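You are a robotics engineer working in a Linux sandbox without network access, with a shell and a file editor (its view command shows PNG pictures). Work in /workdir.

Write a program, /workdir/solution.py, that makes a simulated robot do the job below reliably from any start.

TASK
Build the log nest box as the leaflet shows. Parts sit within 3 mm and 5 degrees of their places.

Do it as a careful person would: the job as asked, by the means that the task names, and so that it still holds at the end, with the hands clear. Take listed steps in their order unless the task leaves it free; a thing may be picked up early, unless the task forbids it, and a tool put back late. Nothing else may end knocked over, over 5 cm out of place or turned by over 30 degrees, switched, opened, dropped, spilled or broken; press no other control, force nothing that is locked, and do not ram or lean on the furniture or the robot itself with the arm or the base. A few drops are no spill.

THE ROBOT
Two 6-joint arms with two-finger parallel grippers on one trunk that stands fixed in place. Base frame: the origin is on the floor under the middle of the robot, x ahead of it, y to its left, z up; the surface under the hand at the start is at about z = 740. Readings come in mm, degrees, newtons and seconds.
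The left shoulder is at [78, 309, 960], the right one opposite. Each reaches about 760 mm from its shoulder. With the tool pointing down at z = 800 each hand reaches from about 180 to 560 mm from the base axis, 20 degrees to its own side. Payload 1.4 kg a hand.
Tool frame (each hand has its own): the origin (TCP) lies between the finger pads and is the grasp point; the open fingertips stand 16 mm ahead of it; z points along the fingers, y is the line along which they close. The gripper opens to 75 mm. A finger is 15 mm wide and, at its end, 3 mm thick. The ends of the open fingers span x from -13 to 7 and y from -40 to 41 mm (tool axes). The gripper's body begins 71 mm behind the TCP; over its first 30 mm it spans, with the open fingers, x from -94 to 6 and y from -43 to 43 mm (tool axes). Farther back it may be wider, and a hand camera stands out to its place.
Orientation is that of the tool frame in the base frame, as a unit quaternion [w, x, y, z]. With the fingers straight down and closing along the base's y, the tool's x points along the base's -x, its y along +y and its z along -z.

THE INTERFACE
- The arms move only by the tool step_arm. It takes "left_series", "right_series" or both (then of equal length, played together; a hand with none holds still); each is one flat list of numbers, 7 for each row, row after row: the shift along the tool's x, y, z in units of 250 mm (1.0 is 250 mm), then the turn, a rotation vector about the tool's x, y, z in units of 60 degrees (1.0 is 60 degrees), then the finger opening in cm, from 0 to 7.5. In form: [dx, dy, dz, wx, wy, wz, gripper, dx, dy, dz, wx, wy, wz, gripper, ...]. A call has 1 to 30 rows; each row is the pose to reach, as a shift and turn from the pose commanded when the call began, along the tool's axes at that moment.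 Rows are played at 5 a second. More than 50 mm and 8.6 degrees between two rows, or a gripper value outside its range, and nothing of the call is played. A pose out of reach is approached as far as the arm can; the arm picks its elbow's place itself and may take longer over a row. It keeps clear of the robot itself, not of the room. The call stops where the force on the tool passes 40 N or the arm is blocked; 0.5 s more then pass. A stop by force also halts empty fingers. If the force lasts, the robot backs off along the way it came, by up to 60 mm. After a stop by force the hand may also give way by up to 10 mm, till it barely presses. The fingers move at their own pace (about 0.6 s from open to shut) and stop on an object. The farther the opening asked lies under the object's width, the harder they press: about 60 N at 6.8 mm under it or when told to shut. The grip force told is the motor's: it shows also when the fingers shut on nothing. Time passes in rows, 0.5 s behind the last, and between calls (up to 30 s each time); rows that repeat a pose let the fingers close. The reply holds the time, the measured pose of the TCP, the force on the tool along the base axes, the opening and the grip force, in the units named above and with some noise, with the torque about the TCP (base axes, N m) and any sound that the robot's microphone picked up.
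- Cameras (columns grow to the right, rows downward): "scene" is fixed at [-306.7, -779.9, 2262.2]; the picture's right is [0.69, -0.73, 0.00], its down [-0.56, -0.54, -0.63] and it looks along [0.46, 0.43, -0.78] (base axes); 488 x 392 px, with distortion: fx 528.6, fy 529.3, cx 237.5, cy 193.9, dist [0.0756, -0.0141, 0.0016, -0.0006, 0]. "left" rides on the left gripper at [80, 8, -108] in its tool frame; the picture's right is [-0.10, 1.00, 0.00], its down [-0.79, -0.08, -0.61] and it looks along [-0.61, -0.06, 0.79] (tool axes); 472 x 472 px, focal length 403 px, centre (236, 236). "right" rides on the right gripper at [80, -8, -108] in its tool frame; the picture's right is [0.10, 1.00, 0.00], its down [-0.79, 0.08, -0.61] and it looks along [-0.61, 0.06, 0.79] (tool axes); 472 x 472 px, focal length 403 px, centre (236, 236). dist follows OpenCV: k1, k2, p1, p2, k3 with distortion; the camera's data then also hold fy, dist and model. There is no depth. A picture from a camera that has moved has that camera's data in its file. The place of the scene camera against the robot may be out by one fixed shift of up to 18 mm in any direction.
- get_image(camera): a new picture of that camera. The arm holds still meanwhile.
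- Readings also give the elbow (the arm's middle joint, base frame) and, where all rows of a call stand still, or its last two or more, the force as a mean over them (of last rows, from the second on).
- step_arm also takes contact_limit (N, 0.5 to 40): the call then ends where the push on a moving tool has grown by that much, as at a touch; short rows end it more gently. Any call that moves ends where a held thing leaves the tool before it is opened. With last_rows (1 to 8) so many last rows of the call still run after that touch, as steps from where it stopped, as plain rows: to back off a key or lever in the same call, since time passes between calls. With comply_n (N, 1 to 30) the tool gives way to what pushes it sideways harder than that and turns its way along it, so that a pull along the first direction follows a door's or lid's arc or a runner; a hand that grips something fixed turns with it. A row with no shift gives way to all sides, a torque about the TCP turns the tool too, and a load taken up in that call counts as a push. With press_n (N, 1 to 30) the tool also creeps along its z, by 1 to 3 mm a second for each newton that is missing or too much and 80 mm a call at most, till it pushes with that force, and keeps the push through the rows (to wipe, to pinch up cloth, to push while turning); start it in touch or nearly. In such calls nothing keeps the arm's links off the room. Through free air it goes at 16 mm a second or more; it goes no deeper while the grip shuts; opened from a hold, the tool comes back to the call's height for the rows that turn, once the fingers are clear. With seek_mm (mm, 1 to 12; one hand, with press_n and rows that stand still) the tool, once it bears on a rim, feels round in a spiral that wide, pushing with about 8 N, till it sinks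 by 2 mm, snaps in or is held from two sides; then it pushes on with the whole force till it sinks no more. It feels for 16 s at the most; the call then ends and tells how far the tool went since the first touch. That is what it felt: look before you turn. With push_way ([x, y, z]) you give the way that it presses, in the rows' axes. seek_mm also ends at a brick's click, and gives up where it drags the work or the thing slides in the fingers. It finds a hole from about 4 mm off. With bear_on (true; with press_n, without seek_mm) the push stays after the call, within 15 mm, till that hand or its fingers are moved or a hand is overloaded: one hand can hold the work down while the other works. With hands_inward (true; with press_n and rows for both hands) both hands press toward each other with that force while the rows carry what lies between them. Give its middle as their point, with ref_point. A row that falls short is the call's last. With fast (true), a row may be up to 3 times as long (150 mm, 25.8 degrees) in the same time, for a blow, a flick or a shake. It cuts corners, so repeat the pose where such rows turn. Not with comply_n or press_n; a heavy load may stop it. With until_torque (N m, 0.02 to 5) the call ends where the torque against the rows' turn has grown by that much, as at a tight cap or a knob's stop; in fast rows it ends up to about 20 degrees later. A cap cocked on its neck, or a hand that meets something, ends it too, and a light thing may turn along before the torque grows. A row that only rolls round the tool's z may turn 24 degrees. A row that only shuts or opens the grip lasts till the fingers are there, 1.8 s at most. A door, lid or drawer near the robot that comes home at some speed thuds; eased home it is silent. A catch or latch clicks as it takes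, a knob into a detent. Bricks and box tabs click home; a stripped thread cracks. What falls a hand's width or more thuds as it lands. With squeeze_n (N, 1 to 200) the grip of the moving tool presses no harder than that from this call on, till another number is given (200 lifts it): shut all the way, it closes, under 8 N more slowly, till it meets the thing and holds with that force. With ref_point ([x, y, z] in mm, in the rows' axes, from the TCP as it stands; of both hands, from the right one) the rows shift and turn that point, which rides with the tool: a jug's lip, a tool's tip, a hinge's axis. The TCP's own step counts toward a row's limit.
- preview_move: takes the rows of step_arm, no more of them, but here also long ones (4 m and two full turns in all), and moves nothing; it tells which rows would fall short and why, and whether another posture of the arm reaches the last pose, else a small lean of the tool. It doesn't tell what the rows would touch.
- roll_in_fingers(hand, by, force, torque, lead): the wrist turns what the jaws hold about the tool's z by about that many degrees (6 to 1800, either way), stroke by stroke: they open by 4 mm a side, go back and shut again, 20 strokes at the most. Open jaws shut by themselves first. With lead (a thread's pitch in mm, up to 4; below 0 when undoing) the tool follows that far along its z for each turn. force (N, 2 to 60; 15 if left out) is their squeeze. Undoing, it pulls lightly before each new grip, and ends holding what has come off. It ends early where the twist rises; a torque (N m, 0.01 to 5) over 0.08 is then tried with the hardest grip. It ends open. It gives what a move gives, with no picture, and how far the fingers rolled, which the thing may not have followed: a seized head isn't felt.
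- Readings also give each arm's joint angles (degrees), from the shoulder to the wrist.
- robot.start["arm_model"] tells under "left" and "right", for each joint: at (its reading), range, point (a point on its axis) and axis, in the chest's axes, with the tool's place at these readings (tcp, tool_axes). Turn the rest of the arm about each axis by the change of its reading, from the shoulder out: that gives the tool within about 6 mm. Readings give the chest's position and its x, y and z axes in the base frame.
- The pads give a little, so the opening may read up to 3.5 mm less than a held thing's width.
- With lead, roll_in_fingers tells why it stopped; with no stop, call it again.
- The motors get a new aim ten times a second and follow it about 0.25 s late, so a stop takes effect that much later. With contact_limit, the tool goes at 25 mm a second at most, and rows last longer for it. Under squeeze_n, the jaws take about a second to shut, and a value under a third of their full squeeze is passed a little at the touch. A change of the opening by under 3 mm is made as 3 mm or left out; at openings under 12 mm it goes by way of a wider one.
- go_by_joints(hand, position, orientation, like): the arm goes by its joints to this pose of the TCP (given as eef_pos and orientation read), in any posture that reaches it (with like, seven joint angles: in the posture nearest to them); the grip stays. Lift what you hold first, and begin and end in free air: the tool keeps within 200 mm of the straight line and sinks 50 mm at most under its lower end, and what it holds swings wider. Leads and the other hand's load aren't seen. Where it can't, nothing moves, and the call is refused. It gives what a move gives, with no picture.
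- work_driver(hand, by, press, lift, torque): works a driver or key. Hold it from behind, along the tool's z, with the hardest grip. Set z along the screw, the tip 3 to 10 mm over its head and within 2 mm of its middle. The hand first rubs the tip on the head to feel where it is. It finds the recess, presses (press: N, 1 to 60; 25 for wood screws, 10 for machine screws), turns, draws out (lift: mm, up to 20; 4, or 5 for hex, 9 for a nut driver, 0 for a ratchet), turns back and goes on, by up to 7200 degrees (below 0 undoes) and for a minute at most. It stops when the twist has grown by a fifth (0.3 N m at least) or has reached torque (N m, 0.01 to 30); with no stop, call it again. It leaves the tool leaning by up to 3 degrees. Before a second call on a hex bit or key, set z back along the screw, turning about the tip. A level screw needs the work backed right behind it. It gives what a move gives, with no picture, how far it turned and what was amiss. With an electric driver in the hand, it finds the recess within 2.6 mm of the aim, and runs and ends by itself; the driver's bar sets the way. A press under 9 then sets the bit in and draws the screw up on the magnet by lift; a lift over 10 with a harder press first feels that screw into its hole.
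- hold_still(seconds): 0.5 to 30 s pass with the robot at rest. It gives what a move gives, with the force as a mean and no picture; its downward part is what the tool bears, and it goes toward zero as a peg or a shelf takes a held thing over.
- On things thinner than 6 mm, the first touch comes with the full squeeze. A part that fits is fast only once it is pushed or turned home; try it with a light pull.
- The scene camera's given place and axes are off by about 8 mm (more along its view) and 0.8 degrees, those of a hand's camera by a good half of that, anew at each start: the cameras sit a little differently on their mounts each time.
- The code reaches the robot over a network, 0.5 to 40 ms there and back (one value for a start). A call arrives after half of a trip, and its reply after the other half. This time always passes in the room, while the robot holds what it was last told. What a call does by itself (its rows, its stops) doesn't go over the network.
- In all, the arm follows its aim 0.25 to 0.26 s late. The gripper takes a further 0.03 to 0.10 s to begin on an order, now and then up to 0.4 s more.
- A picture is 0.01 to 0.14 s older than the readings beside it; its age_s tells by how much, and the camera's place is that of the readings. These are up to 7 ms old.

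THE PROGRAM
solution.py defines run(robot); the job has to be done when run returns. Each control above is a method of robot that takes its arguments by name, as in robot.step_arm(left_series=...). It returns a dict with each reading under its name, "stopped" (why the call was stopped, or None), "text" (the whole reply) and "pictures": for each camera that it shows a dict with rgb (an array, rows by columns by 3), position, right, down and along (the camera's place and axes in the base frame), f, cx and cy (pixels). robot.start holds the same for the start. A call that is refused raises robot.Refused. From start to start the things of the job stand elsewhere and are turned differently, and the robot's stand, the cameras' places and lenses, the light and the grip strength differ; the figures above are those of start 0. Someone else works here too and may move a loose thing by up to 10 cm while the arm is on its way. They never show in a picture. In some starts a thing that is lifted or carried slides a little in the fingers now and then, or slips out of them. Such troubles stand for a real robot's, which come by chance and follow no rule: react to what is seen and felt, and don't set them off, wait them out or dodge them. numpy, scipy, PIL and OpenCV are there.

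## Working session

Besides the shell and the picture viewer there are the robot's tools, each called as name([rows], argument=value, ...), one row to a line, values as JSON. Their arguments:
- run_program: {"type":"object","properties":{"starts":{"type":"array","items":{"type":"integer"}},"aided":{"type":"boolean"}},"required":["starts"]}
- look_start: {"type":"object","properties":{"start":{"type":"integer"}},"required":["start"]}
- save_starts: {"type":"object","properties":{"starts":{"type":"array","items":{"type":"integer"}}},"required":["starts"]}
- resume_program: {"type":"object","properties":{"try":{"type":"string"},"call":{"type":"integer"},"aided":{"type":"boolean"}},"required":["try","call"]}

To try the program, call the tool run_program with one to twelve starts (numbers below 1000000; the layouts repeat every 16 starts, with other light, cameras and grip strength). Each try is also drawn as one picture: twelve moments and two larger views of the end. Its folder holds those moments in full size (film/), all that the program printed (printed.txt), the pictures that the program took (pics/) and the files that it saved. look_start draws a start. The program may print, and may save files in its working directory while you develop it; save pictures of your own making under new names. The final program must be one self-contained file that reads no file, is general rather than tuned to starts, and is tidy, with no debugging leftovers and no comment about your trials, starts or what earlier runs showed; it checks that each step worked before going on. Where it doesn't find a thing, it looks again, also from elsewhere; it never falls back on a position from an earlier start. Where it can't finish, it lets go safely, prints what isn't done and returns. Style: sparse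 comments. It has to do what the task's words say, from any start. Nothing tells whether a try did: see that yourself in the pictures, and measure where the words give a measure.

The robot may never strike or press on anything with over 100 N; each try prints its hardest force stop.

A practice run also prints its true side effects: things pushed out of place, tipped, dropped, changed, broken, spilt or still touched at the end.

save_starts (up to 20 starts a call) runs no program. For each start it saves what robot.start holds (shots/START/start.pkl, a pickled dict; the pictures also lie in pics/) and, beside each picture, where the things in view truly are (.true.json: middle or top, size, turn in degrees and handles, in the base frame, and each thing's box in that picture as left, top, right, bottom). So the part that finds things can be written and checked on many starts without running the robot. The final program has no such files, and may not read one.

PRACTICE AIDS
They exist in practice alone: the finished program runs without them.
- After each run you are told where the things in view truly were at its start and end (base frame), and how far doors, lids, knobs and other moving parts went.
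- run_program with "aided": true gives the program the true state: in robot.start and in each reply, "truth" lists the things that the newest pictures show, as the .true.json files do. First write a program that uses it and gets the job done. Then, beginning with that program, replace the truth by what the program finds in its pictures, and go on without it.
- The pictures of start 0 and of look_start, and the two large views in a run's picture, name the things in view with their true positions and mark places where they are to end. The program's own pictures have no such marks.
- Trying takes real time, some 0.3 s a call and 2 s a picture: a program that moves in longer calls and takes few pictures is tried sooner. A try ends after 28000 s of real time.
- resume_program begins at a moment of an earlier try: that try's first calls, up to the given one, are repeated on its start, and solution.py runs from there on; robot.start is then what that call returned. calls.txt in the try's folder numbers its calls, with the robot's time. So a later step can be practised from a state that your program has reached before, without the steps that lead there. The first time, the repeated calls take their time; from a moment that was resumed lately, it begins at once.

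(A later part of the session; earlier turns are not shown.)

```bash
cd /workdir && cat src/d_hand.py src/e_plan.py
```

```text
# ---------------------------------------------------------------- arms

FRICTION = np.array([0.25, 0.8, 0.45, 0.35, 0.3, 0.4])
STIFFNESS = np.array([80, 80, 80, 10, 10, 10.0]) * 1000 * RAD


def lattice(xs, ys, zs, step=17):
    """Points on the surface of a box."""
    points = box(*(np.linspace(a, b, int((b - a) / step) + 2) for a, b in (xs, ys, zs)))
    return points[((points == points.min(0)) | (points == points.max(0))).any(1)]


FINGER_POINTS = np.array([(x, y, z) for z, back, thick in ((16, -6, 3), (6, -13, 4.5), (-4, -22, 6), (-14, -31, 8),
                                                           (-28, -43, 14), (-43, -56, 20), (-60, -68, 25))
                          for x in np.linspace(back, 6.5, 2 - back // 20) for y in (0, thick)])
BODY_PIECES = (lattice((-94, 10), (-46, 46), (-101, -66)), lattice((-85, 5), (-42, 42), (-190, -120), 35),
               lattice((70, 108), (-26, 26), (-136, -98)))
BODY_POINTS = np.vstack(BODY_PIECES)
HAND_SHAPES = [Shape([(OTHER, points)]) for points in (FINGER_POINTS, FINGER_POINTS * [1, -1, 1], *BODY_PIECES)]


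def hand_points(opening):
    finger = FINGER_POINTS + [0, opening / 2, 0]
    return np.vstack([finger, finger * [1, -1, 1], BODY_POINTS])


HAND_CORNERS = Shape([(OTHER, hand_points(75))]).corners


def hand_bodies(tool, opening):
    """A gripper as (shape, pose) bodies."""
    return [(shape, tool @ shift(y=s * opening / 2)) for shape, s in zip(HAND_SHAPES, (1, -1, 0, 0, 0))]


def between(a, b, step=12):
    """Poses along the straight way from a to b, without a."""
    twist = to_twist(inv(a) @ b)
    n = int(max(norm(twist[:3]) / step, norm(twist[3:]) * 3 / step)) + 1
    return [a @ from_twist(twist * (i + 1) / n) for i in range(n)]


def polar(side, bearing, radius, height, pitch=0):
    return pose(None, axis_of(side) * [1, 1, 0]) @ turn("z", bearing * side) @ shift(radius, 0, height) @ turn("y", -pitch) @ DOWN


class Stopped(Exception):
    """A move did not run to its end."""


class Hand:
    """An arm with its gripper and camera. Poses given to it are true poses, not read ones."""

    def __init__(self, robot, name, world):
        self.robot, self.name, self.side, self.world = robot, name, SIDE[name], world
        self.camera, self.held, self.view, self.other = Camera(self.side), None, None, None
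        self.aim, self.grip, self.sag, self.joints = None, 75.0, np.array([0, 0.15, 0.12, 0, 0, 0]), None
        self.adrift = True
        self.home = inverse(self.side, polar(self.side, 22, 215, 1000))
        self.read(robot.start)

    def read(self, reply):
        self.reading = pose(Rotation.from_quat(np.roll(reply[self.name + "_orientation"], -1)).as_matrix(),
                            reply[self.name + "_eef_pos"])
        self.opening, joints = reply[self.name + "_gripper_width"], inverse(self.side, self.reading)
        if np.isnan(joints).any():
            joints = np.delete(reply[self.name + "_joint angles"], 2)
        if self.joints is not None:
            self.world.travelled(self.side, np.abs(joints - self.joints).sum())
        self.joints = joints
        self.aim = joints if self.aim is None else self.aim
        self.lag = np.clip((self.aim + self.sag - joints) / FRICTION, -1, 1)

    def error(self, q, lag):
        return from_twist(error_terms(self.side, q, lag) @ self.world.errors[self.side])

    @property
    def pose(self):
        return self.reading @ self.error(self.joints, self.lag)

    @property
    def parked(self):
        return np.abs(self.joints - self.home).max() < 5

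    def pose_at(self, q):
        return forward(self.side, q) @ self.error(q, np.zeros(6))

    def solve(self, tool, near=None):
        """Joint readings that put the tool truly at a pose; NaN where there are none."""
        q = inverse(self.side, tool) if near is None else near
        if np.isnan(q).any():
            q = inverse(self.side, shift(*(axis_of(self.side) - tool[:3, 3]) * 0.05) @ tool)
        for _ in range(2):
            if not np.isnan(q).any():
                q = inverse(self.side, tool @ inv(self.error(q, np.zeros(6))))
        return q

    def jump(self, q):
        """An absolute move, after which the commanded pose is known exactly."""
        q = np.clip(q, JOINT_MIN - 1.5, JOINT_MAX + 1.5)
        m = forward(self.side, q)
        reply = self.robot.go_by_joints(hand=self.name, position=m[:3, 3].tolist(), like=np.insert(q, 2, 0).tolist(),
                                        orientation=np.roll(Rotation.from_matrix(m[:3, :3]).as_quat(), 1).tolist())
        self.aim, self.adrift = q, bool(reply["stopped"])
        self.read(reply)

    def play(self, path, grip=None, pace=1.0, **options):
        """Run through joint commands, adding rows where the steps are too long."""
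        self.grip = self.grip if grip is None else grip
        rows, last = [], self.aim
        for q in np.clip(np.reshape(path, (-1, 6)), JOINT_MIN - 2, JOINT_MAX + 2):
            for n in itertools.count(1):
                steps = [last + (q - last) * i / n for i in range(n + 1)]
                poses = [forward(self.side, s) for s in steps]
                moves = [to_twist(inv(a) @ b) for a, b in zip(poses, poses[1:])]
                if all(norm(t[:3]) < 48 * pace and norm(t[3:]) < 8.3 * pace for t in moves):
                    break
            rows, last = rows + steps[1:], q
        for i in range(0, len(rows), 30):
            back, chunk = inv(forward(self.side, self.aim)), rows[i:i + 30]
            series = [[*to_twist(back @ forward(self.side, q)) / np.repeat([250, 60], 3), self.grip / 10] for q in chunk]
            reply = self.robot.step_arm(**{self.name + "_series": np.ravel(series).tolist()}, **options)
            amiss = reply["stopped"] or "out of reach" in reply["text"]
            self.aim, self.adrift = chunk[-1], self.adrift or bool(amiss)
            self.read(reply)
            note('SHORT', reply["text"][reply["text"].find("out of reach"):][:160]) if amiss else 0  #D
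            if reply["stopped"] or amiss and np.abs(self.joints - self.aim).max() > 1.5:
                self.aim = self.joints
            if reply["stopped"]:
                raise Stopped(reply["stopped"])

    def dither(self, q, size=2.1, rows=7):
        """A fading shiver that leaves each joint in the middle of its friction band."""
        swings = np.linspace(size, 1.0, rows) * (-1) ** np.arange(rows)
        return [q - self.sag + FRICTION * [1, 1, -1, 1, 1, 1] * s for s in swings] + [q - self.sag]

    def settle(self, path, grip=None, pace=1.0):
        self.play([q - self.sag for q in path] + self.dither(path[-1]), grip, pace)
        miss = self.joints - path[-1]
        if np.abs(miss).max() < 2 and not self.adrift:
            self.sag = self.sag + miss - 0.75 * np.clip(miss, -0.3, 0.3)

    def line(self, goal, step=12, start=None):
        """Joint path of a straight move, as far as it is within reach."""
        path, q = [], self.joints
        for m in between(self.pose if start is None else start, goal, step):
            q = self.solve(m, q)
            if joint_room(q) < -3:
                break
            path.append(q)
        return path

    def leading(self, path, least=0.12):
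        """Commands that lead a slow path by the joints' friction."""
        steps = np.diff([self.joints, *path], axis=0)
        return list(path - self.sag + FRICTION * np.clip(steps / least, -1, 1)) if path else []

    def glide(self, goal, step=12, grip=None):
        self.play(self.leading(self.line(goal, step)), grip)

    def give(self, force):
        """Change of the joint commands that makes the tool push with a force in newtons."""
        return jacobian(self.side, self.joints)[:3].T @ (self.reading[:3, :3].T @ force) / RAD / STIFFNESS

    def fingers(self, grip, **options):
        self.play([self.aim], grip, **options)

    def snap(self):
        return self.robot.get_image(camera=self.name)["pictures"][self.name]

    def look(self, picture=None):
        self.view = View(picture or self.snap(), self.camera, self.opening)
        if not self.other.parked:
            self.view.hidden |= self.other.covers(self.view, self.pose @ self.camera.mount)
        self.world.observe(self, self.view)
        self.view.maps = {}

    def covers(self, view, eye):
        """The pixels of another camera's picture that this gripper and wrist cover."""
        return grow(view.outline([(shape, inv(eye) @ m) for shape, m in hand_bodies(self.pose, self.opening)]), 5)


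# ---------------------------------------------------------------- planning

class Seat:
    """Where a part belongs, in the floor's frame, and the seats that carry it."""

    def __init__(self, name, kind, local, below=(), holed=None):
        self.name, self.kind, self.local, self.below, self.holed = name, kind, local, below, holed
        self.part, self.attempts = None, 0


def make_seats(front):
    """The leaflet's steps. front is the sign of the floor's y at the entrance."""
    seats, lengthwise = [], turn("z", 90)
    for k in range(4):
        below = seats[-2:]
        seats += [Seat(f"long log {2 * k + i + 1}", "long", shift(s * SHORT_NOTCH, 0, 16 + 28 * k) @ lengthwise, below)
                  for i, s in enumerate((1, -1))]
        kind, below = "short" if k < 3 else "gable", seats[-2:]
        seats += [Seat(f"short log {2 * k + i + 1}" if k < 3 else ("plain gable", "holed gable")[i], kind,
                       shift(0, s * LONG_NOTCH, 30 + 28 * k), below, s == front if k == 3 else None)
                  for i, s in enumerate((-front, front))]
    return seats + [Seat("ridge log", "ridge", shift(z=157.9) @ lengthwise, seats[-2:]),
                    Seat("roof", "roof", shift(z=127.2) @ lengthwise, seats[-2:])]


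class Grasps:
    """Ways to take a kind of part, upright or rolled over: tool poses in the part's frame, cheapest first."""

    # heights of the fingertips and of the part's top there, its width, the opening, offsets along the part, most tilt
    SIZES = {("long", 0): (4, 24, 18, 36, (-14, -28, -42), 46), ("long", 90): (3, 14, 28, 44, (-14, -34, 28, -80), 40),
             ("short", 0): (4, 24, 18, 36, (-12, -24, -32), 46), ("short", 90): (3, 14, 28, 44, (-14, -32, 26, -70), 40),
             ("gable", 0): (29, 58, 18, 40, (-20, -30, -50, 50), 58), ("gable", 90): (3, 18, 64.3, 75, (-12, 6), 34),
             ("ridge", 0): (2.5, 14, 14, 33, (-14, -28, -40), 46), ("ridge", 90): (2.5, 11, 17.6, 35, (-14, -36, 30, -80), 46),
             ("ridge", 180): (2.5, 14, 14, 33, (-14, -36, 30, -80), 46),
             ("roof", 0): (66, 85, 14, 32, (-6, -18, -45, -80), 52), ("floor", 0): (18.5, 30, 18, 40, (0, -16, -32), 40)}

    def __init__(self, kind, roll):
        tips, top, self.width, opening, offsets, most = self.SIZES[kind, roll]
        rows = []

        def tool(pitch, tilt):
            lean, low = turn("x", tilt) @ turn("y", -pitch) @ DOWN, tips - (1 + abs(tilt) / 8) * (tilt != 0)
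            span = top - max(low, min(tips, 4))
            gap = opening if tilt == 0 else min(75, self.width * np.cos(tilt * RAD) + span * abs(np.sin(tilt * RAD)) + 9)
            height = low - apply(lean, box((-6.2, 6.2), (-gap / 2 - 3, gap / 2 + 3), (16.2,)))[:, 2].min()
            return shift(0, -np.tan(tilt * RAD) * (height - top + span / 2), height) @ lean, gap

        for pitch, tilt in itertools.product((-10, 0, 8, 15, 21, 27, 33, 39, 45),
                                             (0, *np.outer((8, 15, *range(22, most + 1, 6)), (1, -1)).ravel())):
            (leaning, gap), level = tool(pitch, tilt), tool(pitch, 0)[0]
            for lane, facing, offset in itertools.product((-LONG_NOTCH, LONG_NOTCH) if kind == "floor" else (0,), (0, 180), offsets):
                cost = abs(pitch - 17) / 14 + 2 * (pitch > 40) + abs(offsets[0] - offset) / 22 + abs(tilt) / 3 + 3 * (tilt != 0)
                lower = 18 * (kind == "gable" and abs(offset) > 40)
                place = inv(resting(kind, roll)) @ shift(0, lane, -lower) @ turn("z", facing) @ shift(offset)
                lifts = kind != "roof" or (offset > -20 and tilt == 0)
                if tilt == 0 or not lower:
                    rows.append((cost + lower / 4, place @ leaning, place @ level, gap, tilt, lifts))
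                if tilt == 0 and kind in ("long", "short", "ridge"):
                    rows.append((cost + 3, place @ level, place @ level, self.width + 8, 0, lifts))
        rows.sort(key=lambda r: r[0])
        self.cost, self.tool, self.carrying, self.opening, self.tilt, self.lifts = map(np.array, zip(*rows))
        self.level = self.lifts & (self.tilt == 0)


GRASPS = {key: Grasps(*key) for key in Grasps.SIZES}
HALF_TURN = turn("z", 180)
TWINS = {"long": resting("long", 180), "short": resting("short", 180), "gable": HALF_TURN, "ridge": HALF_TURN}
HOVER = {"long": 36, "short": 36, "gable": 36, "ridge": 43, "roof": 40}
BACK_OFF = {"long": 52, "short": 52, "gable": 58, "ridge": 45, "roof": 45, "floor": 50}


class Plan:
    """One hand takes one part with one grasp and brings it to a goal pose."""

    def __init__(self, hand, part, grasps, index):
        self.hand, self.part, self.cost, self.goal = hand, part, grasps.cost[index], None
        self.tool, self.opening, self.tilt = grasps.tool[index], grasps.opening[index], grasps.tilt[index]
        self.carrying, self.width = grasps.carrying[index], grasps.width


def clearance(points, bodies):
    """Least distance from points to (shape, pose) bodies, up to 60 mm."""
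    points, least = points.reshape(-1, 3), 60.0
    for shape, m in bodies:
        near = points[norm(points - apply(m, shape.centre)) < norm(shape.size) / 2 + 60]
        if len(near):
            least = min(least, shape.distance(apply(inv(m), near)).min())
    return least


def clear_of_trunk(side, tools):
    """Whether the wrist and the camera keep off the plate that carries the arms."""
    wrist, camera = (tools[..., :3, :] @ [x, 0, z, 1] for x, z in ((-44, -100), (90, -115)))
    return ((wrist[..., 0] > np.interp(wrist[..., 2], (890, 950, 1000), (244, 230, 150))) & (tools[..., 1, 3] * side > -170) &
            (camera[..., 0] > np.interp(camera[..., 2], (875, 900), (186, 90))) &
            ((norm((camera - axis_of(side))[..., :2]) > 128) | (camera[..., 2] > 1030)))


class Planner:
    def __init__(self, world, hands):
        self.world, self.hands = world, hands

    def obstacles(self, *ignored):
        return [(p.shape, p.pose) for p in self.world.parts if p not in ignored and not isinstance(p.parent, Hand)]

    @staticmethod
    def reaches(hand, tools, room):
        """Which of many nearby tool poses a hand reaches, allowing for its error about there."""
        raw = inverse(hand.side, tools)
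        fine = joint_room(raw) > -12
        sample = raw[fine.argmax()] if fine.any() else hand.joints
        tools = forward(hand.side, sample) @ inv(hand.pose_at(sample)) @ tools
        return (joint_room(inverse(hand.side, tools)) > room - 4) & clear_of_trunk(hand.side, tools)

    def can_work(self, hand, tool, away, opening, bodies, room):
        """Whether a hand can come to a pose from a pose farther away without touching anything."""
        ends = np.array([hand.solve(tool), hand.solve(away)])
        if (joint_room(ends) < [room, 2]).any() or not all(clear_of_trunk(hand.side, forward(hand.side, q)) for q in ends):
            return False
        points, elbow, wrist = swept([away, *between(away, tool, 18)], hand_points(opening)), *chain(hand.side, ends[0])[2:4]
        body = points[:, -len(BODY_POINTS):]
        return (clearance(points, bodies) > 2.5 and clearance(body, bodies) > 9 and body[..., 2].min() > TABLE + 10 and
                clearance(np.linspace(elbow[:3, 3], wrist[:3, 3], 9), bodies) > 55 and self.world.clear_of_leaflet(body, 0).all())

    def takes(self, hand, part, bodies=None, at=None, allowed=True):
        """Plans for taking a part, cheapest first."""
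        grasps, built = part.grasps, isinstance(part.parent, Part) and at is None
        for other, tool in part.shunned if at is None else ():
            allowed = allowed & ((other is not hand) | (np.abs(grasps.tool - tool)[:, :3] * [1, 1, 1, 0.01] > 0.13).any((1, 2)))
        at = part.pose if at is None else at
        bodies = self.obstacles(part) if bodies is None else bodies
        if built:
            bodies = [b for b in bodies if norm(apply(inv(b[1]), part.middle)[:2]) > 12]
        options = np.flatnonzero(self.reaches(hand, at @ grasps.tool, 5) & allowed)
        for i in np.r_[options[:40], options[40::max(1, len(options) // 40)]]:
            tool = at @ grasps.tool[i]
            away = shift(z=BACK_OFF[part.kind]) @ tool if built else tool @ shift(z=-BACK_OFF[part.kind])
            if self.can_work(hand, tool, away, grasps.opening[i], bodies, 5):
                yield Plan(hand, part, grasps, i)

    def can_seat(self, hand, kind, tool, bodies, room):
        return self.can_work(hand, tool, shift(z=HOVER[kind]) @ tool, GRASPS[kind, 0].width + 12, bodies, room)

    def seating_grasps(self, hand, kind, goal, bodies, room):
        """The grasps with which a hand can put a part at a goal pose, either way round."""
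        grasps = GRASPS[kind, 0]
        fine = np.zeros(len(grasps.cost), bool)
        for end in (goal, goal @ HALF_TURN):
            for i in np.flatnonzero(grasps.level & self.reaches(hand, end @ grasps.tool, room) & (grasps.cost < 4))[:16]:
                fine[i] |= self.can_seat(hand, kind, end @ grasps.tool[i], bodies, room)
        return fine

    def transfer(self, part, goal, bodies):
        """The cheapest plan that brings a part straight to a goal pose, or to that pose turned half round."""
        best, grasps = None, part.grasps
        for hand, end in itertools.product(self.hands, (goal, goal @ HALF_TURN)):
            allowed = grasps.level & self.reaches(hand, end @ grasps.tool, 6)
            for plan in self.takes(hand, part, allowed=allowed) if allowed.any() else ():
                if self.can_seat(hand, part.kind, end @ plan.tool, bodies, 6):
                    plan.goal, plan.cost = end, plan.cost + abs(hand.solve(end @ plan.tool)[5]) / 90
                    best = plan if best is None or plan.cost < best.cost else best
                    break
        return best

    def meeting(self, giver, part, hold):
        """How a fallen part, held with the tool at a pose in its frame, can pass to the other hand a quarter turn round.

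        Gives that hand's plan, whose goal is the pose where they meet, and the half turn that the part is counted with.
        """
        taker, grasps, bodies = giver.other, GRASPS[part.kind, part.roll - 90], self.obstacles(part)
        angles = RNG.uniform((-180, -60, -35), (180, 60, 35), (6000, 3))
        tools = poses_of(Rotation.from_euler("ZXY", angles, degrees=True), RNG.uniform((300, -190, 880), (540, 190, 1010), (6000, 3))) @ DOWN
        room = joint_room(inverse(giver.side, tools))
        fine = (room > 12) & clear_of_trunk(giver.side, tools) & (np.abs(angles[:, 1]) > 25)
        tools, room, options = tools[fine], room[fine], []
        crowding = sum(np.exp(-norm(tools[:, :2, 3] - m[:2, 3]) / 120) * 6 for shape, m in bodies if shape is SHAPES["floor"])
        for twin, i in itertools.product((np.eye(4), TWINS[part.kind]), np.flatnonzero(grasps.level & (grasps.opening > grasps.width + 10))):
            others = tools @ (inv(hold) @ twin @ grasps.tool[i])
            least = np.minimum(room, joint_room(inverse(taker.side, others))) if len(tools) else room
            apart = ((tools - others) @ [-44, 0, -166, 1])[:, 1] * giver.side
            cost = np.where((least > 12) & (apart > 130) & clear_of_trunk(taker.side, others), crowding - np.minimum(least, 30) / 4, np.inf)
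            options += [(cost[k] + grasps.cost[i], k, i, twin) for k in np.argsort(cost)[:2] if cost[k] < np.inf]
        for _, k, i, twin in sorted(options, key=lambda option: option[0]):
            at, plan = tools[k] @ inv(hold), Plan(taker, part, grasps, i)
            plan.tool = twin @ plan.tool
            other, back = at @ plan.tool, shift(z=-BACK_OFF[part.kind])
            if all(clearance(swept([a, *between(a, a @ back, 18)], hand_points(opening)), hand_bodies(b, width)) > 9 for a, opening, b, width in (
                    (other, plan.opening, tools[k], part.grasps.width), (tools[k], part.grasps.width + 14, other, plan.width))):
                if (clearance(apply(at, part.shape.skin), bodies) > 30 and self.can_work(taker, other, other @ back, plan.opening, bodies, 8)
                        and self.can_work(giver, tools[k], tools[k] @ back, 75, bodies, 8)):
                    plan.goal = at
                    return plan, twin

    def giving_grasps(self, hand, part):
        """The grasps of a fallen part from which a hand can pass it on."""
        grasps, fine = part.grasps, np.zeros(len(part.grasps.cost), bool)
        for i in np.flatnonzero(grasps.level & (grasps.cost < 3)):
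            fine[i] = self.meeting(hand, part, grasps.tool[i]) is not None
        return fine

    def room_round(self, part, poses, keep_out=()):
        """Distance from a part, at each of some poses on the table, to the nearest other thing or edge."""
        world, size = self.world, np.abs(part.rest[:3, :3]) @ part.shape.size
        room = depth_in((world.inland > 0) & (opened(world.foreign > 0, 2, 2) == 0) & ~world.footprints([*self.obstacles(part), *keep_out]))
        lanes = (0,) if size[1] < 30 else np.linspace(-1, 1, 5) * (size[1] / 2 - 9)
        points = apply(inv(part.rest), box(np.linspace(-1, 1, 7) * (size[0] / 2 - 6), lanes, (0,)))
        return room[world.cell_of(swept(poses, points))].min(1)

    def spots(self, part, keep_out=()):
        """Free places on the table for a part, as poses, and the room round each."""
        xy = self.world.cells[(self.world.inland > 25) & (self.world.cells[..., 0] < 650)]
        poses = np.tile([on_table(0, 0, yaw) @ part.rest for yaw in range(0, 360, 15)], (len(xy), 1, 1))
        poses[:, :2, 3] += np.repeat(xy, 24, 0)
        room = self.room_round(part, poses, keep_out)
        return poses[room > 21], room[room > 21]

    def parking(self, part, holds, wish, keep_out):
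        """The best (cost, pose) on the table for a part, for each (hand, tool pose in the part's frame) that holds it."""
        (spots, room), bodies = self.spots(part, keep_out), self.obstacles(part)
        promising = wish.promising(spots) if wish else np.ones(len(spots), bool)
        for hand, tool in holds:
            q, radius = inverse(hand.side, spots @ tool), norm(spots[:, :2, 3] - axis_of(hand.side)[:2])
            cost = (norm(spots[:, :3, 3] - part.middle) / 400 + np.abs(radius - 370) / 150 + 2 * np.exp((21 - room) / 14) +
                    np.abs(q[:, 5]) / 70 + RNG.random(len(q)) * 0.3)
            order = np.flatnonzero((joint_room(q) > 8) & promising & clear_of_trunk(hand.side, spots @ tool))
            order = order[np.argsort(cost[order])][np.unique(np.geomspace(1, len(order), 40).astype(int)) - 1] if len(order) else []
            yield next(((cost[k], spots[k]) for k in order if self.can_work(
                hand, spots[k] @ tool, spots[k] @ tool @ shift(z=-55), min(part.grasps.width + 18, 75), bodies, 5)
                and (wish is None or wish.holds(spots[k]))), None)

    def route(self, hand, goal):
        """A joint path to a goal that keeps the hand, and what it holds, clear of everything."""
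        points = hand_points(max(hand.opening, hand.grip))[::2]
        if hand.held:
            points = np.vstack([points, apply(hand.held.local, hand.held.shape.skin)])
        bodies, best = self.obstacles(), None
        if not hand.other.parked:
            bodies += hand_bodies(hand.other.pose, hand.other.opening) + [(p.shape, p.pose) for p in [hand.other.held] if p]
        errors = [hand.error(q, np.zeros(6)) for q in (hand.joints, goal)]

        def room_at(poses):
            cloud = swept(poses, points)
            return min(clearance(cloud, bodies), cloud[..., 2].min() - TABLE + 4)

        wanted = min(18, room_at([hand.pose]) - 2, room_at([hand.pose_at(goal)]) - 2)
        for height in (0, 815, 850, 885, 920, 955, 985, 1010, 1040, 1070):
            stops = [hand.joints, *self.raised(hand, hand.joints, height), *self.raised(hand, goal, height)[::-1], goal]
            qs = np.vstack([np.linspace(a, b, int(np.abs(a - b).max() / 2.5) + 2) for a, b in zip(stops, stops[1:])])
            share = np.abs(qs - qs[0]).sum(1) / (np.abs(qs - qs[0]).sum(1) + np.abs(qs - goal).sum(1) + 1e-9)
            room = room_at([forward(hand.side, q) @ errors[int(s > 0.5)] for q, s in zip(qs, share)])
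            if best is None or room > best[0] + 1:
                best = (room, stops[1:])
            if room >= wanted:
                break
        note('route', hand.name, 'h', height, 'room %.0f wanted %.0f' % (best[0], wanted)) if best[0] < wanted else 0  #D
        return best[1]

    @staticmethod
    def raised(hand, q, height):
        """Joint stops that lift the tool to a height, drawing it in where the reach demands."""
        tool, stops = hand.pose_at(q), []
        while tool[2, 3] < height - 3:
            rise, inward = min(35, height - tool[2, 3]), (axis_of(hand.side) - tool[:3, 3])[:2]
            for draw, lean in itertools.product((0, 12, 25, 45), (0, 8, -8)):
                higher = shift(*inward / norm(inward) * draw, rise) @ tool @ turn("y", lean)
                q = hand.solve(higher)
                if joint_room(q) > 0:
                    break
            else:
                break
            tool = higher
            stops.append(q)
        return stops


class Wish:
    """That a part should lie where a hand can take it, past some bodies, with one of the grasps marked for that hand."""

    def __init__(self, planner, part, grasps, bodies):
        self.planner, self.part, self.grasps, self.bodies = planner, part, grasps, bodies

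    def promising(self, spots):
        fine = np.zeros(len(spots), bool)
        for hand, allowed in self.grasps.items():
            for tool in self.part.grasps.tool[allowed][:4]:
                fine |= joint_room(inverse(hand.side, spots @ tool)) > 10
        return fine

    def holds(self, at):
        return any(next(self.planner.takes(hand, self.part, self.bodies, at, allowed), None) for hand, allowed in self.grasps.items())
```

```bash
cd /workdir && sed -n 268,312p src/f_task.py; cat mk.py; cat dev/pre.py
```

```text
                return False
            if self.planner.room_round(part, [place[1]])[0] > 5:
                break
            note('! place taken')  #D
        hand.glide(shift(z=-1.5) @ place[1] @ inv(part.local), 7)
        at = part.laid(part.pose)
        world.put(part, None, at, flat_spread(at, 3, 2))
        self.let_go(hand, min(part.grasps.width + 18, 75), BACK_OFF[part.kind], True)
        hand.look()
        note('set down', part.kind, part in world.parts, part.middle, 'q %.2f' % part.quality, 'wish', wish is not None)  #D
        part.tries = 0
        return part in world.parts

    def relocate(self, part, wish, keep_out):
        """Move a part to a free place on the table, with the hand that can best meet the wish."""
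        lifts = part.grasps.lifts
        plans = [p for hand in self.hands for p in itertools.islice(self.planner.takes(hand, part, allowed=lifts), 0, 9, 3)]
        options = []
        for aim in (wish, None) if plans else ():
            places = self.planner.parking(part, [(p.hand, p.carrying) for p in plans], aim, keep_out)
            options = options or [(plan.cost + place[0], k) for k, (plan, place) in enumerate(zip(plans, places)) if place]
        note('relocate', part.kind, part.middle, options and (plans[min(options)[1]].hand.name, plans[min(options)[1]].tilt, round(min(options)[0], 1)))  #D
        if not options:
            return None
        plan = plans[min(options)[1]]
        return self.pick(plan) and self.set_down(plan.hand, wish, keep_out)

    def stand_up(self, part, site, keep_out):
        """Roll a fallen part back by a quarter turn: one hand lifts it and passes it to the other."""
        planner = self.planner
        grasps = {hand: planner.giving_grasps(hand, part) for hand in self.hands}
        plans = [next(planner.takes(hand, part, allowed=grasps[hand]), None) for hand in self.hands]
        note('stand up', part.kind, part.roll, part.middle, [g.sum() for g in grasps.values()], [p and round(p.cost, 1) for p in plans])  #D
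        if not any(plans):
            return self.relocate(part, Wish(planner, part, grasps, planner.obstacles(part)), keep_out)
        plan = min(filter(None, plans), key=lambda p: p.cost)
        return self.pick(plan) and self.hand_over(plan.hand) and self.set_down(plan.hand.other, self.wish_for(part, site), keep_out)

    def hand_over(self, giver):
        part, taker = giver.held, giver.other
        plan, twin = self.planner.meeting(giver, part, inv(part.local)) or (None, None)
        note('hand over', plan and (plan.goal[:3, 3], heading(plan.goal), plan.tool[:3, 3], twin[2, 2]))  #D
        if not plan or not self.carry(giver, plan.goal):
            return False
        if not self.approach(plan):
import sys,glob,re,shutil,os,time
src=''.join(open(f).read() for f in sorted(glob.glob('/workdir/src/[a-x]_*.py')))
if sys.argv[1:2]==['final']:
    src=''.join(l for l in src.splitlines(True) if not l.rstrip().endswith('#D'))
    src=re.sub(r'\n\n\n(?= )','\n\n',src)
else:
    src="import os;os.environ['OPENBLAS_NUM_THREADS']='1'\n"+src+open('/workdir/dev/wrap.py').read()+'RESUME=%r\nDEV=None\n'%(os.path.abspath(sys.argv[1]) if len(sys.argv)>1 and sys.argv[1]!='-' else None)
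    for f in sys.argv[2:]: src+=open(f).read()
open('/workdir/solution.py','w').write(src);compile(src,'solution.py','exec')
os.makedirs('/workdir/old',exist_ok=True);shutil.copy('/workdir/solution.py','/workdir/old/%s.py'%time.strftime('%d_%H%M%S'))
# re-run single looks: python3 dev/pre.py run calls.. [show] [cols=4] [sc=1]
import sys;sys.path.insert(0,'/workdir/dev')
from lib import *
import lib,zlib,io
class U(pickle.Unpickler):
    def persistent_load(s,i): return None if i=='robot' else SHAPES[i[6:]] if i.startswith('shape:') else getattr(lib,i[6:])
def pre(d,n):
    h,pic=U(io.BytesIO(zlib.decompress(open('%s/pre/%04d.z'%(d,n),'rb').read()))).load();pic['rgb']=cv2.imdecode(pic['rgb'],1)
    w=h.world;stale='inland' not in w.__dict__;w.__dict__={**World().__dict__,**w.__dict__}
    if stale:
        v=View(pic,h.camera,h.opening);v.eye=h.pose@h.camera.mount;w.note_table(v,np.ones(v.colour.shape,bool))
    for p in w.parts+w.leads:
        old='play' not in p.__dict__;p.__dict__={**Part(p.kind,p.local,90*p.__dict__.get('fallen',0)).__dict__,**p.__dict__}
        if old and p.parent is h: p.play=np.diag([5,.3,4,1,5,.7])**2
        if old and isinstance(p.parent,Part) and p.seat is None: p.play=np.diag([4,4,6,6,3,2.])**2
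    return h,pic
def calls(d,args):
    N=sorted(int(f[:4]) for f in os.listdir(d+'/pre'))
    for a in args:
        if a[0].isdigit():
            lo,hi=map(int,(a.split('-')*2)[:2] if '-' in a else (a,a));yield from (n for n in N if lo<=n<=hi)
if __name__=='__main__':
    d=sys.argv[1];ims=[];opt=dict(a.split('=') for a in sys.argv if '=' in a)
    for n in calls(d,sys.argv[2:]):
        h,pic=pre(d,n);w=h.world;lib.note=lambda *a:print('   ',*a);P={p:p.local for p in w.parts};t0=h.pose;t=time.time()
        h.look(pic);v=h.view
        print(n,'t %.1f q %.2f'%(time.time()-t,v.quality),'tool',to_twist(inv(t0)@h.pose).round(1),*['%s %s q%.2f'%(p.kind,to_twist(inv(P[p])@p.local).round(1),p.quality) for p in w.parts if p in P and p.play is not None],
              *['+%s%s'%(p.kind,p.middle[:2].round()) for p in w.parts if p not in P],*['-%s%s'%(p.kind,p.middle[:2].round()) for p in P if p not in w.parts])
        ims.append(overlay(v,w,v.eye,float(opt.get('sc',1)),'%d q%.2f'%(n,v.quality)))
    mont(ims,int(opt.get('cols',4)),'/workdir/v/a.png')
```

```bash
cd /workdir && cat src/a_geom.py; cat dev/sm.py dev/ld.py
```

```text
"""Builds the log nest box with two arms, guided by the hand cameras.

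Lengths are in mm and angles in degrees. Poses are 4 x 4 matrices.
"""
import itertools

import cv2
import numpy as np
from scipy.spatial import ConvexHull
from scipy.spatial.transform import Rotation

cv2.setNumThreads(1)
RNG = np.random.default_rng(0)
RAD = np.pi / 180
TABLE = 740.0
SIDE = {"left": 1, "right": -1}


# ---------------------------------------------------------------- poses

def pose(rotation=None, position=(0, 0, 0)):
    m = np.eye(4)
    m[:3, 3] = position
    if rotation is not None:
        m[:3, :3] = rotation
    return m


def shift(x=0.0, y=0.0, z=0.0):
    return pose(None, (x, y, z))


def turn(axis, angle):
    i, j = {"x": (1, 2), "y": (2, 0), "z": (0, 1)}[axis]
    m = np.eye(4)
    m[i, i] = m[j, j] = np.cos(angle * RAD)
    m[j, i] = np.sin(angle * RAD)
    m[i, j] = -m[j, i]
    return m


def inv(m):
    return pose(m[:3, :3].T, -m[:3, :3].T @ m[:3, 3])


def apply(m, points):
    return points @ m[:3, :3].T + m[:3, 3]


def from_twist(t):
    return pose(cv2.Rodrigues(np.asarray(t[3:], float) * RAD)[0], t[:3])


def to_twist(m):
    return np.r_[m[:3, 3], Rotation.from_matrix(m[:3, :3]).as_rotvec() / RAD]


def adjoint(m):
    """Carries a twist in the frame m over to the frame that m is given in."""
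    r = m[:3, :3]
    return np.block([[r, np.cross(m[:3, 3], r.T).T * RAD], [np.zeros((3, 3)), r]])


def on_table(x, y, yaw):
    return shift(x, y, TABLE) @ turn("z", yaw)


def poses_of(rotations, positions):
    poses = np.tile(np.eye(4), (len(positions), 1, 1))
    poses[:, :3, :3], poses[:, :3, 3] = rotations.as_matrix(), positions
    return poses


def swept(poses, points):
    poses = np.array(poses)
    return points @ poses[:, :3, :3].transpose(0, 2, 1) + poses[:, None, :3, 3]


def heading(m):
    return np.arctan2(m[1, 0], m[0, 0]) / RAD


def wrap(angle, period=360):
    return (angle + period / 2) % period - period / 2


def norm(v):
    return np.linalg.norm(v, axis=-1)


def square_root(covariance):
    values, vectors = np.linalg.eigh(covariance)
    return vectors * np.sqrt(np.maximum(values, 0))


# ---------------------------------------------------------------- arm kinematics

DOWN = np.diag([-1.0, 1, -1, 1])
FOREARM, FOREARM_BEND = np.hypot(245, 60), np.arctan2(60, 245) / RAD
JOINT_MIN = np.array([-100, -40, 26, -84, 15, -113.0])
JOINT_MAX = np.array([68, 112, 160, 85, 165, 113.0])


def axis_of(side):
    return np.array([60.0, 300 * side, 960])


def chain(side, q):
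    """Frames of the six joints and of the tool."""
    j1 = pose(None, axis_of(side)) @ turn("z", -q[0] * side)
    j2 = j1 @ shift(20) @ turn("y", q[1])
    j3 = j2 @ shift(z=264) @ turn("y", q[2] - 90)
    j4 = j3 @ shift(245, 0, 60) @ turn("y", q[3] - 90)
    j5 = j4 @ shift(z=-74) @ turn("x", (q[4] - 90) * side)
    j6 = j5 @ turn("z", q[5] * side)
    return j1, j2, j3, j4, j5, j6, j6 @ DOWN @ shift(44, 0, 166.3)


def forward(side, q):
    return chain(side, q)[6]


def jacobian(side, q):
    """Twist of the tool, in its own axes, per degree of each joint."""
    *joints, tool = chain(side, q)
    axes = np.array([j[:3, k] * s for j, k, s in zip(joints, (2, 1, 1, 1, 0, 2), (-side, 1, 1, 1, side, side))])
    levers = tool[:3, 3] - np.array([j[:3, 3] for j in joints])
    return np.hstack([np.cross(axes, levers) * RAD @ tool[:3, :3], axes @ tool[:3, :3]]).T


def inverse(side, tool):
    """Joint angles for one tool pose or a stack of them; NaN where out of reach."""
    w = tool[..., :3, 3] - 44 * tool[..., :3, 0] - 166.3 * tool[..., :3, 2] - axis_of(side)
    swing = np.arctan2(w[..., 1], w[..., 0])
    c, s, r = np.cos(swing)[..., None], np.sin(swing)[..., None], tool[..., :3, :3] * [-1, 1, -1]
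    out, across = c * r[..., 0, :] + s * r[..., 1, :], c * r[..., 1, :] - s * r[..., 0, :]
    pitch = np.arctan2(out[..., 2], r[..., 2, 2])
    x, z = np.hypot(w[..., 0], w[..., 1]) - 20 + 74 * np.sin(pitch), w[..., 2] + 74 * np.cos(pitch)
    cosine = (x * x + z * z - 264 ** 2 - FOREARM ** 2) / (2 * 264 * FOREARM)
    bend = np.where(np.abs(cosine) < 1, np.arccos(np.clip(cosine, -1, 1)), np.nan)
    q2 = (np.arctan2(x, z) - np.arctan2(FOREARM * np.sin(bend), 264 + FOREARM * cosine)) / RAD
    q3 = bend / RAD + FOREARM_BEND
    return np.stack([-swing * side / RAD, q2, q3, 180 + pitch / RAD - q2 - q3,
                     90 - np.arcsin(np.clip(across[..., 2], -1, 1)) * side / RAD,
                     np.arctan2(across[..., 0], across[..., 1]) * side / RAD], -1)


def joint_room(q):
    """Degrees left to the nearest joint limit; negative where out of reach."""
    return np.nan_to_num(np.minimum(q - JOINT_MIN, JOINT_MAX - q).min(-1), nan=-99)


# ---------------------------------------------------------------- shapes of the parts

BLUE, WOOD, BROWN, RED, GREEN, OTHER = range(6)
LONG_NOTCH, SHORT_NOTCH, NOTCH_WIDTH = 62.0, 52.0, 19.2


def planes_of(hull):
    return hull.equations[np.unique(hull.equations.round(4) + 0.0, axis=0, return_index=True)[1]]


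class Shape:
    """A part as coloured convex pieces: x along it, z up from its underside."""

    def __init__(self, pieces):
        self.pieces, edges = [], []
        for colour, corners in pieces:
            hull = ConvexHull(corners)
            self.pieces.append((colour, corners, planes_of(hull)))
            normal = hull.equations[:, :3]
            for f, neighbours in enumerate(hull.neighbors):
                for k, g in enumerate(neighbours):
                    if g > f and normal[f] @ normal[g] < 0.97:
                        edges.append([*corners[np.delete(hull.simplices[f], k)], normal[f], normal[g]])
        self.edges = np.array(edges)
        hull = ConvexHull(np.vstack([corners for _, corners in pieces]))
        self.corners, self.hull = hull.points[hull.vertices], planes_of(hull)
        self.size = np.ptp(self.corners, axis=0)
        self.centre = (self.corners.min(0) + self.corners.max(0)) / 2
        length = norm(self.edges[:, 1] - self.edges[:, 0])
        picks = self.edges[RNG.choice(len(length), 150, p=length / length.sum())]
        along = RNG.random((150, 1))
        skin, outward = picks[:, 0] * along + picks[:, 1] * (1 - along), picks[:, 2] + picks[:, 3]
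        outward /= norm(outward)[:, None]
        self.skin = np.vstack([self.corners, skin])
        self.inner = (skin - 3 * outward)[:70]
        depth = [(self.inner @ planes[:, :3].T + planes[:, 3]).max(1) for _, _, planes in self.pieces]
        self.inner_colour = np.array([colour for colour, _ in pieces])[np.argmin(depth, 0)]
        outer = skin + 5 * outward
        self.outer = np.maximum(outer[self.distance(outer) > 2.5][:50], [-999, -999, 0])

    def distance(self, points):
        return (points @ self.hull[:, :3].T + self.hull[:, 3]).max(-1)


def box(xs, ys, zs):
    return np.array(list(itertools.product(xs, ys, zs)), float)


def bar(start, end, width=18.0, height=28.0):
    """A piece of a log: eight-sided, with bevelled ends."""
    rim = np.array([(width / 2, height / 2 - 4), (width / 2 - 4, height / 2)])
    rings = [(x, rim) for x in (start + 1.05, end - 1.05)] + [(x, rim * (1 - 2 / np.array([width, height]))) for x in (start, end)]
    return np.array([(x, s * y, height / 2 + t * z) for x, ring in rings for y, z in ring for s in (-1, 1) for t in (-1, 1)])


def both_ends(*pieces):
    return [piece * [s, 1, 1] for piece in pieces for s in (-1, 1)]


def log_pieces(length, notch):
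    a, b = notch - NOTCH_WIDTH / 2, notch + NOTCH_WIDTH / 2
    return [bar(-a, a)] + both_ends(bar(b, length / 2), box((a - 1.05, b + 1.05), (-9, 9), (7.3, 20.7)))


def make_shapes():
    a, b = SHORT_NOTCH - NOTCH_WIDTH / 2, SHORT_NOTCH + NOTCH_WIDTH / 2
    shoulder = np.array([(x, y, z) for x, z in ((8.7, 7), (75, 7), (75, 17.6), (8.7, 64.3)) for y in (-9, 9)], float)
    gable = [box((-a, a), (-9, 9), (0, 7)), box((-8.7, 8.7), (-9, 9), (7, 51.2))]
    gable += both_ends(shoulder, box((b + 0.6, 75), (-9, 9), (0, 7)))
    ridge = [bar(-52.4, 52.4, 14, 17.6)] + both_ends(bar(71.6, 87.5, 14, 17.6), box((52, 72), (-7, 7), (7.4, 17.6)))
    plate = np.vstack([box((-84.9, 84.9), (-94.6, 94.6), (1, 14.9)), box((-83.9, 83.9), (-93.6, 93.6), (0, 15.9))])
    sills = [np.maximum(p - [0, 0, 14], [-999, -999, 0]) + [0, s * LONG_NOTCH, 16]
             for p in log_pieces(150, SHORT_NOTCH) for s in (-1, 1)]
    slope = np.array([(x, y, z) for y, z in ((0, 57.6), (82, 0), (82, 8.7), (0, 65.9)) for x in (-100, 100)], float)
    return {
        "long": Shape([(WOOD, p) for p in log_pieces(175, LONG_NOTCH)]),
        "short": Shape([(WOOD, p) for p in log_pieces(150, SHORT_NOTCH)]),
        "gable": Shape([(WOOD, p) for p in gable]),
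        "ridge": Shape([(RED, p) for p in ridge]),
        "floor": Shape([(BROWN, plate)] + [(WOOD, p) for p in sills]),
        "roof": Shape([(RED, box((-100, 100), (-6.9, 6.9), (59.4, 84.8))), (GREEN, slope), (GREEN, slope * [1, -1, 1])]),
    }


SHAPES = make_shapes()
KIT = {"floor": 1, "long": 8, "short": 6, "gable": 2, "ridge": 1, "roof": 1}
ROLLS = {"floor": (0,), "long": (0, 90), "short": (0, 90), "gable": (0, 90), "ridge": (0, 90, 180), "roof": (0,)}


def resting(kind, roll):
    """Pose of a part at the origin of the table: upright, or rolled over by 90 or 180 degrees."""
    size = SHAPES[kind].size
    return shift(z=size[1 if roll == 90 else 2] / 2) @ turn("x", roll) @ shift(z=-size[2] / 2)


import sys,re,glob,numpy as np
np.set_printoptions(precision=1,suppress=True,linewidth=200)
vec=lambda l:np.array(re.search(r'\[(.*?)\]',l)[1].split(),float)
S={k:[] for k in('above','felt','down','released','in hand','at grasp')};first=[]
for d in sys.argv[1:]:
    L=open(d+'/notes.txt').read().splitlines();out=[];cur=None;srch=0
    for l in L:
        n,_,r=l.partition(' ')
        if not n.isdigit():
            if 'Error' in l or 'GiveUp:' in l: out.append(l[-90:])
            continue
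        for k in S:
            if r.startswith(k+' ['): S[k].append(vec(r))
        if r.startswith('search'): srch+=1;continue
        if srch: out.append('s%d'%srch);srch=0
        if r.startswith('---'):
            w=r.split();out.append('\n  %s:%s%s'%(n,w[1][0],w[3] if w[3].isdigit() else w[2][0])+('!' if 'plans 0' in r else r[r.find("('")+2]))
        elif r.startswith('above'): out.append('a')
        elif r.startswith('down'): out.append('D' if vec(r)[[2,5]].max()<3 else 'd')
        elif r.startswith('released'): out.append('' if np.abs(vec(r)).max()<2 else 'REL%s'%vec(r))
        elif r.startswith(('relocate','slid','site','STOP ','DROP','SHORT','resync','route','LOST','!')): out.append('<%s %s>'%(n,re.sub(r'array|\s+(?=\s)|\.\d*','',r)[:75]))
        elif r.startswith('pinch') and not 16.5<float(r.split()[2])<18: out.append('<%s %s>'%(n,r))
        elif r.startswith('END'): out.append(r)
    print(d,re.sub(r'\n  (\d+:\w+ (a )+D +)(?=\n)',r' | \1',' '.join(out)).replace('a ','a'))
for k,v in S.items():
    v=np.array(v)
    if len(v):
        if k in('down','felt'): v=v[v[:,2]<3]
        print(k,len(v),'med',np.median(v,0),'sd',v.std(0))
# looks with leads drawn: python3 dev/ld.py run calls [cols] [sc]
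import sys;sys.path.insert(0,'/workdir/dev')
from pre import *
d=sys.argv[1];ims=[];opt=dict(a.split('=') for a in sys.argv if '=' in a)
for n in calls(d,sys.argv[2:]):
    h,pic=pre(d,n);w=h.world;P=list(w.parts);lib.note=lambda *a:0;L=[(p.kind[0],*p.middle[:2].round().astype(int),p.tries) for p in w.leads];h.look(pic);v=h.view
    print(n,h.name,'q%.2f'%v.quality,'leads',L,*['+%s%s'%(p.kind,p.middle[:2].round()) for p in w.parts if p not in P],*['-%s%s'%(p.kind,p.middle[:2].round()) for p in P if p not in w.parts])
    w2=World();w2.parts=w.loose();ims.append(overlay(v,w2,v.eye,float(opt.get('sc',.7)),'%d'%n))
mont(ims,int(opt.get('cols',5)),'/workdir/v/a.png')
```

```bash
cd /workdir && cat dev/wrap.py; python3 dev/pre.py runs/012_start9 35-49 | cut -c1-200; python3 dev/ld.py runs/012_start7 362-402 | cut -c1-200
```

```text
# ---- development wrapper
import pickle as _pk, time as _t, os as _os, sys as _sys, traceback as _tb
np.set_printoptions(precision=1,suppress=True,linewidth=200,legacy='1.25')
class Rec:
    def __init__(s,robot,n=0): s.r=robot;s.start=robot.start;s.Refused=robot.Refused;s.n=n;s.log=[];s.clock=0
    def __getattr__(s,name):
        def call(**kw):
            try: o=getattr(s.r,name)(**kw)
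            except s.Refused as e: note('REFUSED',name,str(e)[:200]);raise
            s.n+=1;s.clock=o.get('clock',s.clock)
            if o.get('stopped'): note('STOP',o['stopped'],o['text'][-300:].replace('\n',' | '))
            c={k:v for k,v in o.items() if k!='pictures'};c['pictures']={h:{**p,'rgb':cv2.imencode('.png',p['rgb'])[1]} for h,p in o.get('pictures',{}).items()}
            _pk.dump((name,kw,c),_LOG);_LOG.flush()
            return o
        return call
def note(*a):
    print('%d'%REC.n,*a,file=_NOTES,flush=True)
class _P(_pk.Pickler):
    def persistent_id(s,o):
        if isinstance(o,Rec): return 'robot'
        if isinstance(o,type) and globals().get(o.__name__) is o: return 'class:'+o.__name__
        if isinstance(o,Shape):
            for k,v in SHAPES.items():
                if v is o: return 'shape:'+k
class _U(_pk.Unpickler):
    def persistent_load(s,i): return REC if i=='robot' else SHAPES[i[6:]] if i.startswith('shape:') else globals()[i[6:]]
def checkpoint(b):
    note('checkpoint t=%.0f cpu=%.0f clock=%.0f'%(_t.time()-_T0,_t.process_time(),REC.clock))
    with open('ck_%04d.pkl'%REC.n,'wb') as f: _P(f).dump((b,RNG.bit_generator.state))
_look=Hand.look
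def _predump(self,picture):
    import io,zlib,gc
    hs=[o for o in gc.get_objects() if type(o) is Hand];vs=[h.view for h in hs]
    for h in hs: h.view=None
    f=io.BytesIO();_P(f).dump((self,{**picture,'rgb':cv2.imencode('.png',picture['rgb'])[1]}))
    for h,v in zip(hs,vs): h.view=v
    _os.makedirs('pre',exist_ok=True);open('pre/%04d.z'%REC.n,'wb').write(zlib.compress(f.getvalue(),1))
def _dlook(self,picture=None,*a,**k):
    picture=picture or self.snap();_predump(self,picture)
    _look(self,picture,*a,**k);v=self.view
    _pk.dump((REC.n,self.name,v.eye,v.quality,[(p.kind,p.pose,p.roll,type(p.parent).__name__,p.quality) for p in self.world.parts]),_VIEWS);_VIEWS.flush()
Hand.look=_dlook
_read=Hand.read
def _dread(self,reply):
    _read(self,reply);print(REC.n,self.name,*np.r_[self.aim,self.joints,self.sag,reply[self.name+'_ft_force']].round(3),file=_MOVES,flush=True)
Hand.read=_dread
_run=run
def run(robot):
    global _MOVES,REC,_LOG,_NOTES,_T0,_VIEWS
    _T0=_t.time();_MOVES=open('moves.txt','w');_LOG=open('log.pkl','wb');_NOTES=open('notes.txt','w');_VIEWS=open('views.pkl','wb');REC=Rec(robot)
    _pk.dump(robot.start,open('start.pkl','wb'))
    try:
        if RESUME:
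            REC.n=int(RESUME[-8:-4]);note('resume',REC.n);b,st=_U(open(RESUME,'rb')).load();RNG.bit_generator.state=st;DEV(b) if DEV else b.carry_on()
        else: _run(REC)
    except Exception:
        note(_tb.format_exc());print(_tb.format_exc().splitlines()[-1])
    note('END t=%.0f cpu=%.0f'%(_t.time()-_T0,_t.process_time()))
35 t 0.6 q 0.99 tool [ 0.8  3.4  0.3 -0.4  0.6 -0. ] -floor[448. -70.]
37 t 0.6 q 0.98 tool [ 1.9  2.8  0.4 -0.2  0.5  0.2] -floor[448. -70.]
39 t 0.5 q 0.87 tool [-0.2  0.2 -1.5  0.   0.5 -0.1] -floor[453. -69.]
43 t 0.6 q 0.96 tool [ 1.  -1.4 -2.6 -0.4  0.7 -0.4] ridge [ 2.9 -0.1 -3.6  0.5 -1.1  0.1] q0.87 -floor[453. -74.]
45 t 0.5 q 0.96 tool [ 0.5 -0.5 -4.  -0.3  0.4  0. ] ridge [ 0.4  0.1 -0.4  0.  -0.1 -0. ] q0.86 +floor[ 459. -137.] -floor[454. -74.]
362 left q0.80 leads [('g', np.int64(324), np.int64(-36), 0), ('s', np.int64(690), np.int64(21), 0), ('l', np.int64(705), np.int64(183), 0), ('l', np.int64(702), np.int64(104), 0)]
364 left q0.99 leads [('g', np.int64(324), np.int64(-36), 0), ('s', np.int64(690), np.int64(21), 1), ('l', np.int64(705), np.int64(183), 0), ('l', np.int64(702), np.int64(102), 0)]
366 left q0.89 leads [('g', np.int64(324), np.int64(-36), 0), ('s', np.int64(690), np.int64(21), 1), ('l', np.int64(705), np.int64(183), 0), ('l', np.int64(696), np.int64(104), 0)]
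368 left q0.00 leads [('g', np.int64(324), np.int64(-36), 0), ('s', np.int64(690), np.int64(21), 1), ('l', np.int64(705), np.int64(183), 0), ('l', np.int64(696), np.int64(104), 0)]
370 left q0.98 leads [('g', np.int64(324), np.int64(-36), 0), ('s', np.int64(690), np.int64(21), 1), ('l', np.int64(705), np.int64(183), 0), ('l', np.int64(696), np.int64(104), 0)]
372 left q0.82 leads [('g', np.int64(324), np.int64(-36), 0), ('s', np.int64(690), np.int64(21), 1), ('l', np.int64(705), np.int64(183), 0), ('l', np.int64(696), np.int64(104), 0)]
374 left q0.98 leads [('g', np.int64(324), np.int64(-36), 0), ('s', np.int64(690), np.int64(21), 2), ('l', np.int64(705), np.int64(183), 0), ('s', np.int64(696), np.int64(91), 0)]
376 left q0.86 leads [('g', np.int64(324), np.int64(-36), 0), ('s', np.int64(690), np.int64(21), 2), ('l', np.int64(705), np.int64(183), 0), ('l', np.int64(696), np.int64(104), 0)]
378 left q0.97 leads [('g', np.int64(324), np.int64(-36), 0), ('s', np.int64(690), np.int64(21), 2), ('l', np.int64(705), np.int64(183), 0), ('l', np.int64(696), np.int64(104), 0)]
380 left q0.78 leads [('g', np.int64(324), np.int64(-36), 0), ('s', np.int64(690), np.int64(21), 2), ('l', np.int64(705), np.int64(183), 0), ('l', np.int64(696), np.int64(104), 0)]
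382 left q0.74 leads [('g', np.int64(324), np.int64(-36), 0), ('s', np.int64(690), np.int64(21), 2), ('l', np.int64(705), np.int64(183), 0), ('l', np.int64(698), np.int64(105), 0)]
384 left q0.97 leads [('g', np.int64(324), np.int64(-36), 0), ('s', np.int64(690), np.int64(21), 3), ('l', np.int64(705), np.int64(183), 0), ('l', np.int64(696), np.int64(104), 0)]
386 left q0.96 leads [('g', np.int64(324), np.int64(-36), 0), ('s', np.int64(690), np.int64(21), 3), ('l', np.int64(705), np.int64(183), 0), ('l', np.int64(696), np.int64(104), 0)]
388 left q0.98 leads [('g', np.int64(324), np.int64(-36), 0), ('s', np.int64(690), np.int64(21), 3), ('l', np.int64(705), np.int64(183), 0), ('l', np.int64(697), np.int64(104), 0)]
390 left q0.93 leads [('g', np.int64(324), np.int64(-36), 0), ('s', np.int64(690), np.int64(21), 3), ('l', np.int64(705), np.int64(183), 0), ('l', np.int64(696), np.int64(104), 0)]
392 left q0.82 leads [('g', np.int64(324), np.int64(-36), 0), ('s', np.int64(690), np.int64(21), 3), ('l', np.int64(705), np.int64(183), 0), ('l', np.int64(697), np.int64(104), 0)]
394 left q1.00 leads [('g', np.int64(324), np.int64(-36), 0), ('s', np.int64(690), np.int64(21), 4), ('l', np.int64(705), np.int64(183), 0), ('l', np.int64(703), np.int64(103), 0)]
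396 left q0.96 leads [('g', np.int64(324), np.int64(-36), 0), ('s', np.int64(690), np.int64(21), 4), ('l', np.int64(705), np.int64(183), 0), ('l', np.int64(696), np.int64(104), 0)]
398 left q0.97 leads [('g', np.int64(324), np.int64(-36), 0), ('s', np.int64(690), np.int64(21), 4), ('l', np.int64(705), np.int64(183), 0), ('l', np.int64(696), np.int64(104), 0)]
400 left q0.76 leads [('g', np.int64(324), np.int64(-36), 0), ('s', np.int64(690), np.int64(21), 4), ('l', np.int64(705), np.int64(183), 0), ('l', np.int64(694), np.int64(104), 0)]
402 left q0.98 leads [('g', np.int64(324), np.int64(-36), 0), ('s', np.int64(690), np.int64(21), 4), ('l', np.int64(705), np.int64(183), 0), ('l', np.int64(704), np.int64(106), 0)]Traceback (most recent call last):
  File "/workdir/dev/pre.py", line 29, in <module>
    ims.append(overlay(v,w,v.eye,float(opt.get('sc',1)),'%d q%.2f'%(n,v.quality)))
               ~~~~~~~^^^^^^^^^^^^^^^^^^^^^^^^^^^^^^^^^^^^^^^^^^^^^^^^^^^^^^^^^^^
  File "/workdir/dev/lib.py", line 20, in overlay
    for u,b in zip(e.uv,e.body): cv2.circle(im,tuple(np.round(((u+.5)*sc-.5)*8).astype(int)),5,(0,0,0) if P[b].fallen else col[P[b].kind],-1,cv2.LINE_AA,3)
                                                                                                          ^^^^^^^^^^^
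AttributeError: 'Part' object has no attribute 'fallen'
```

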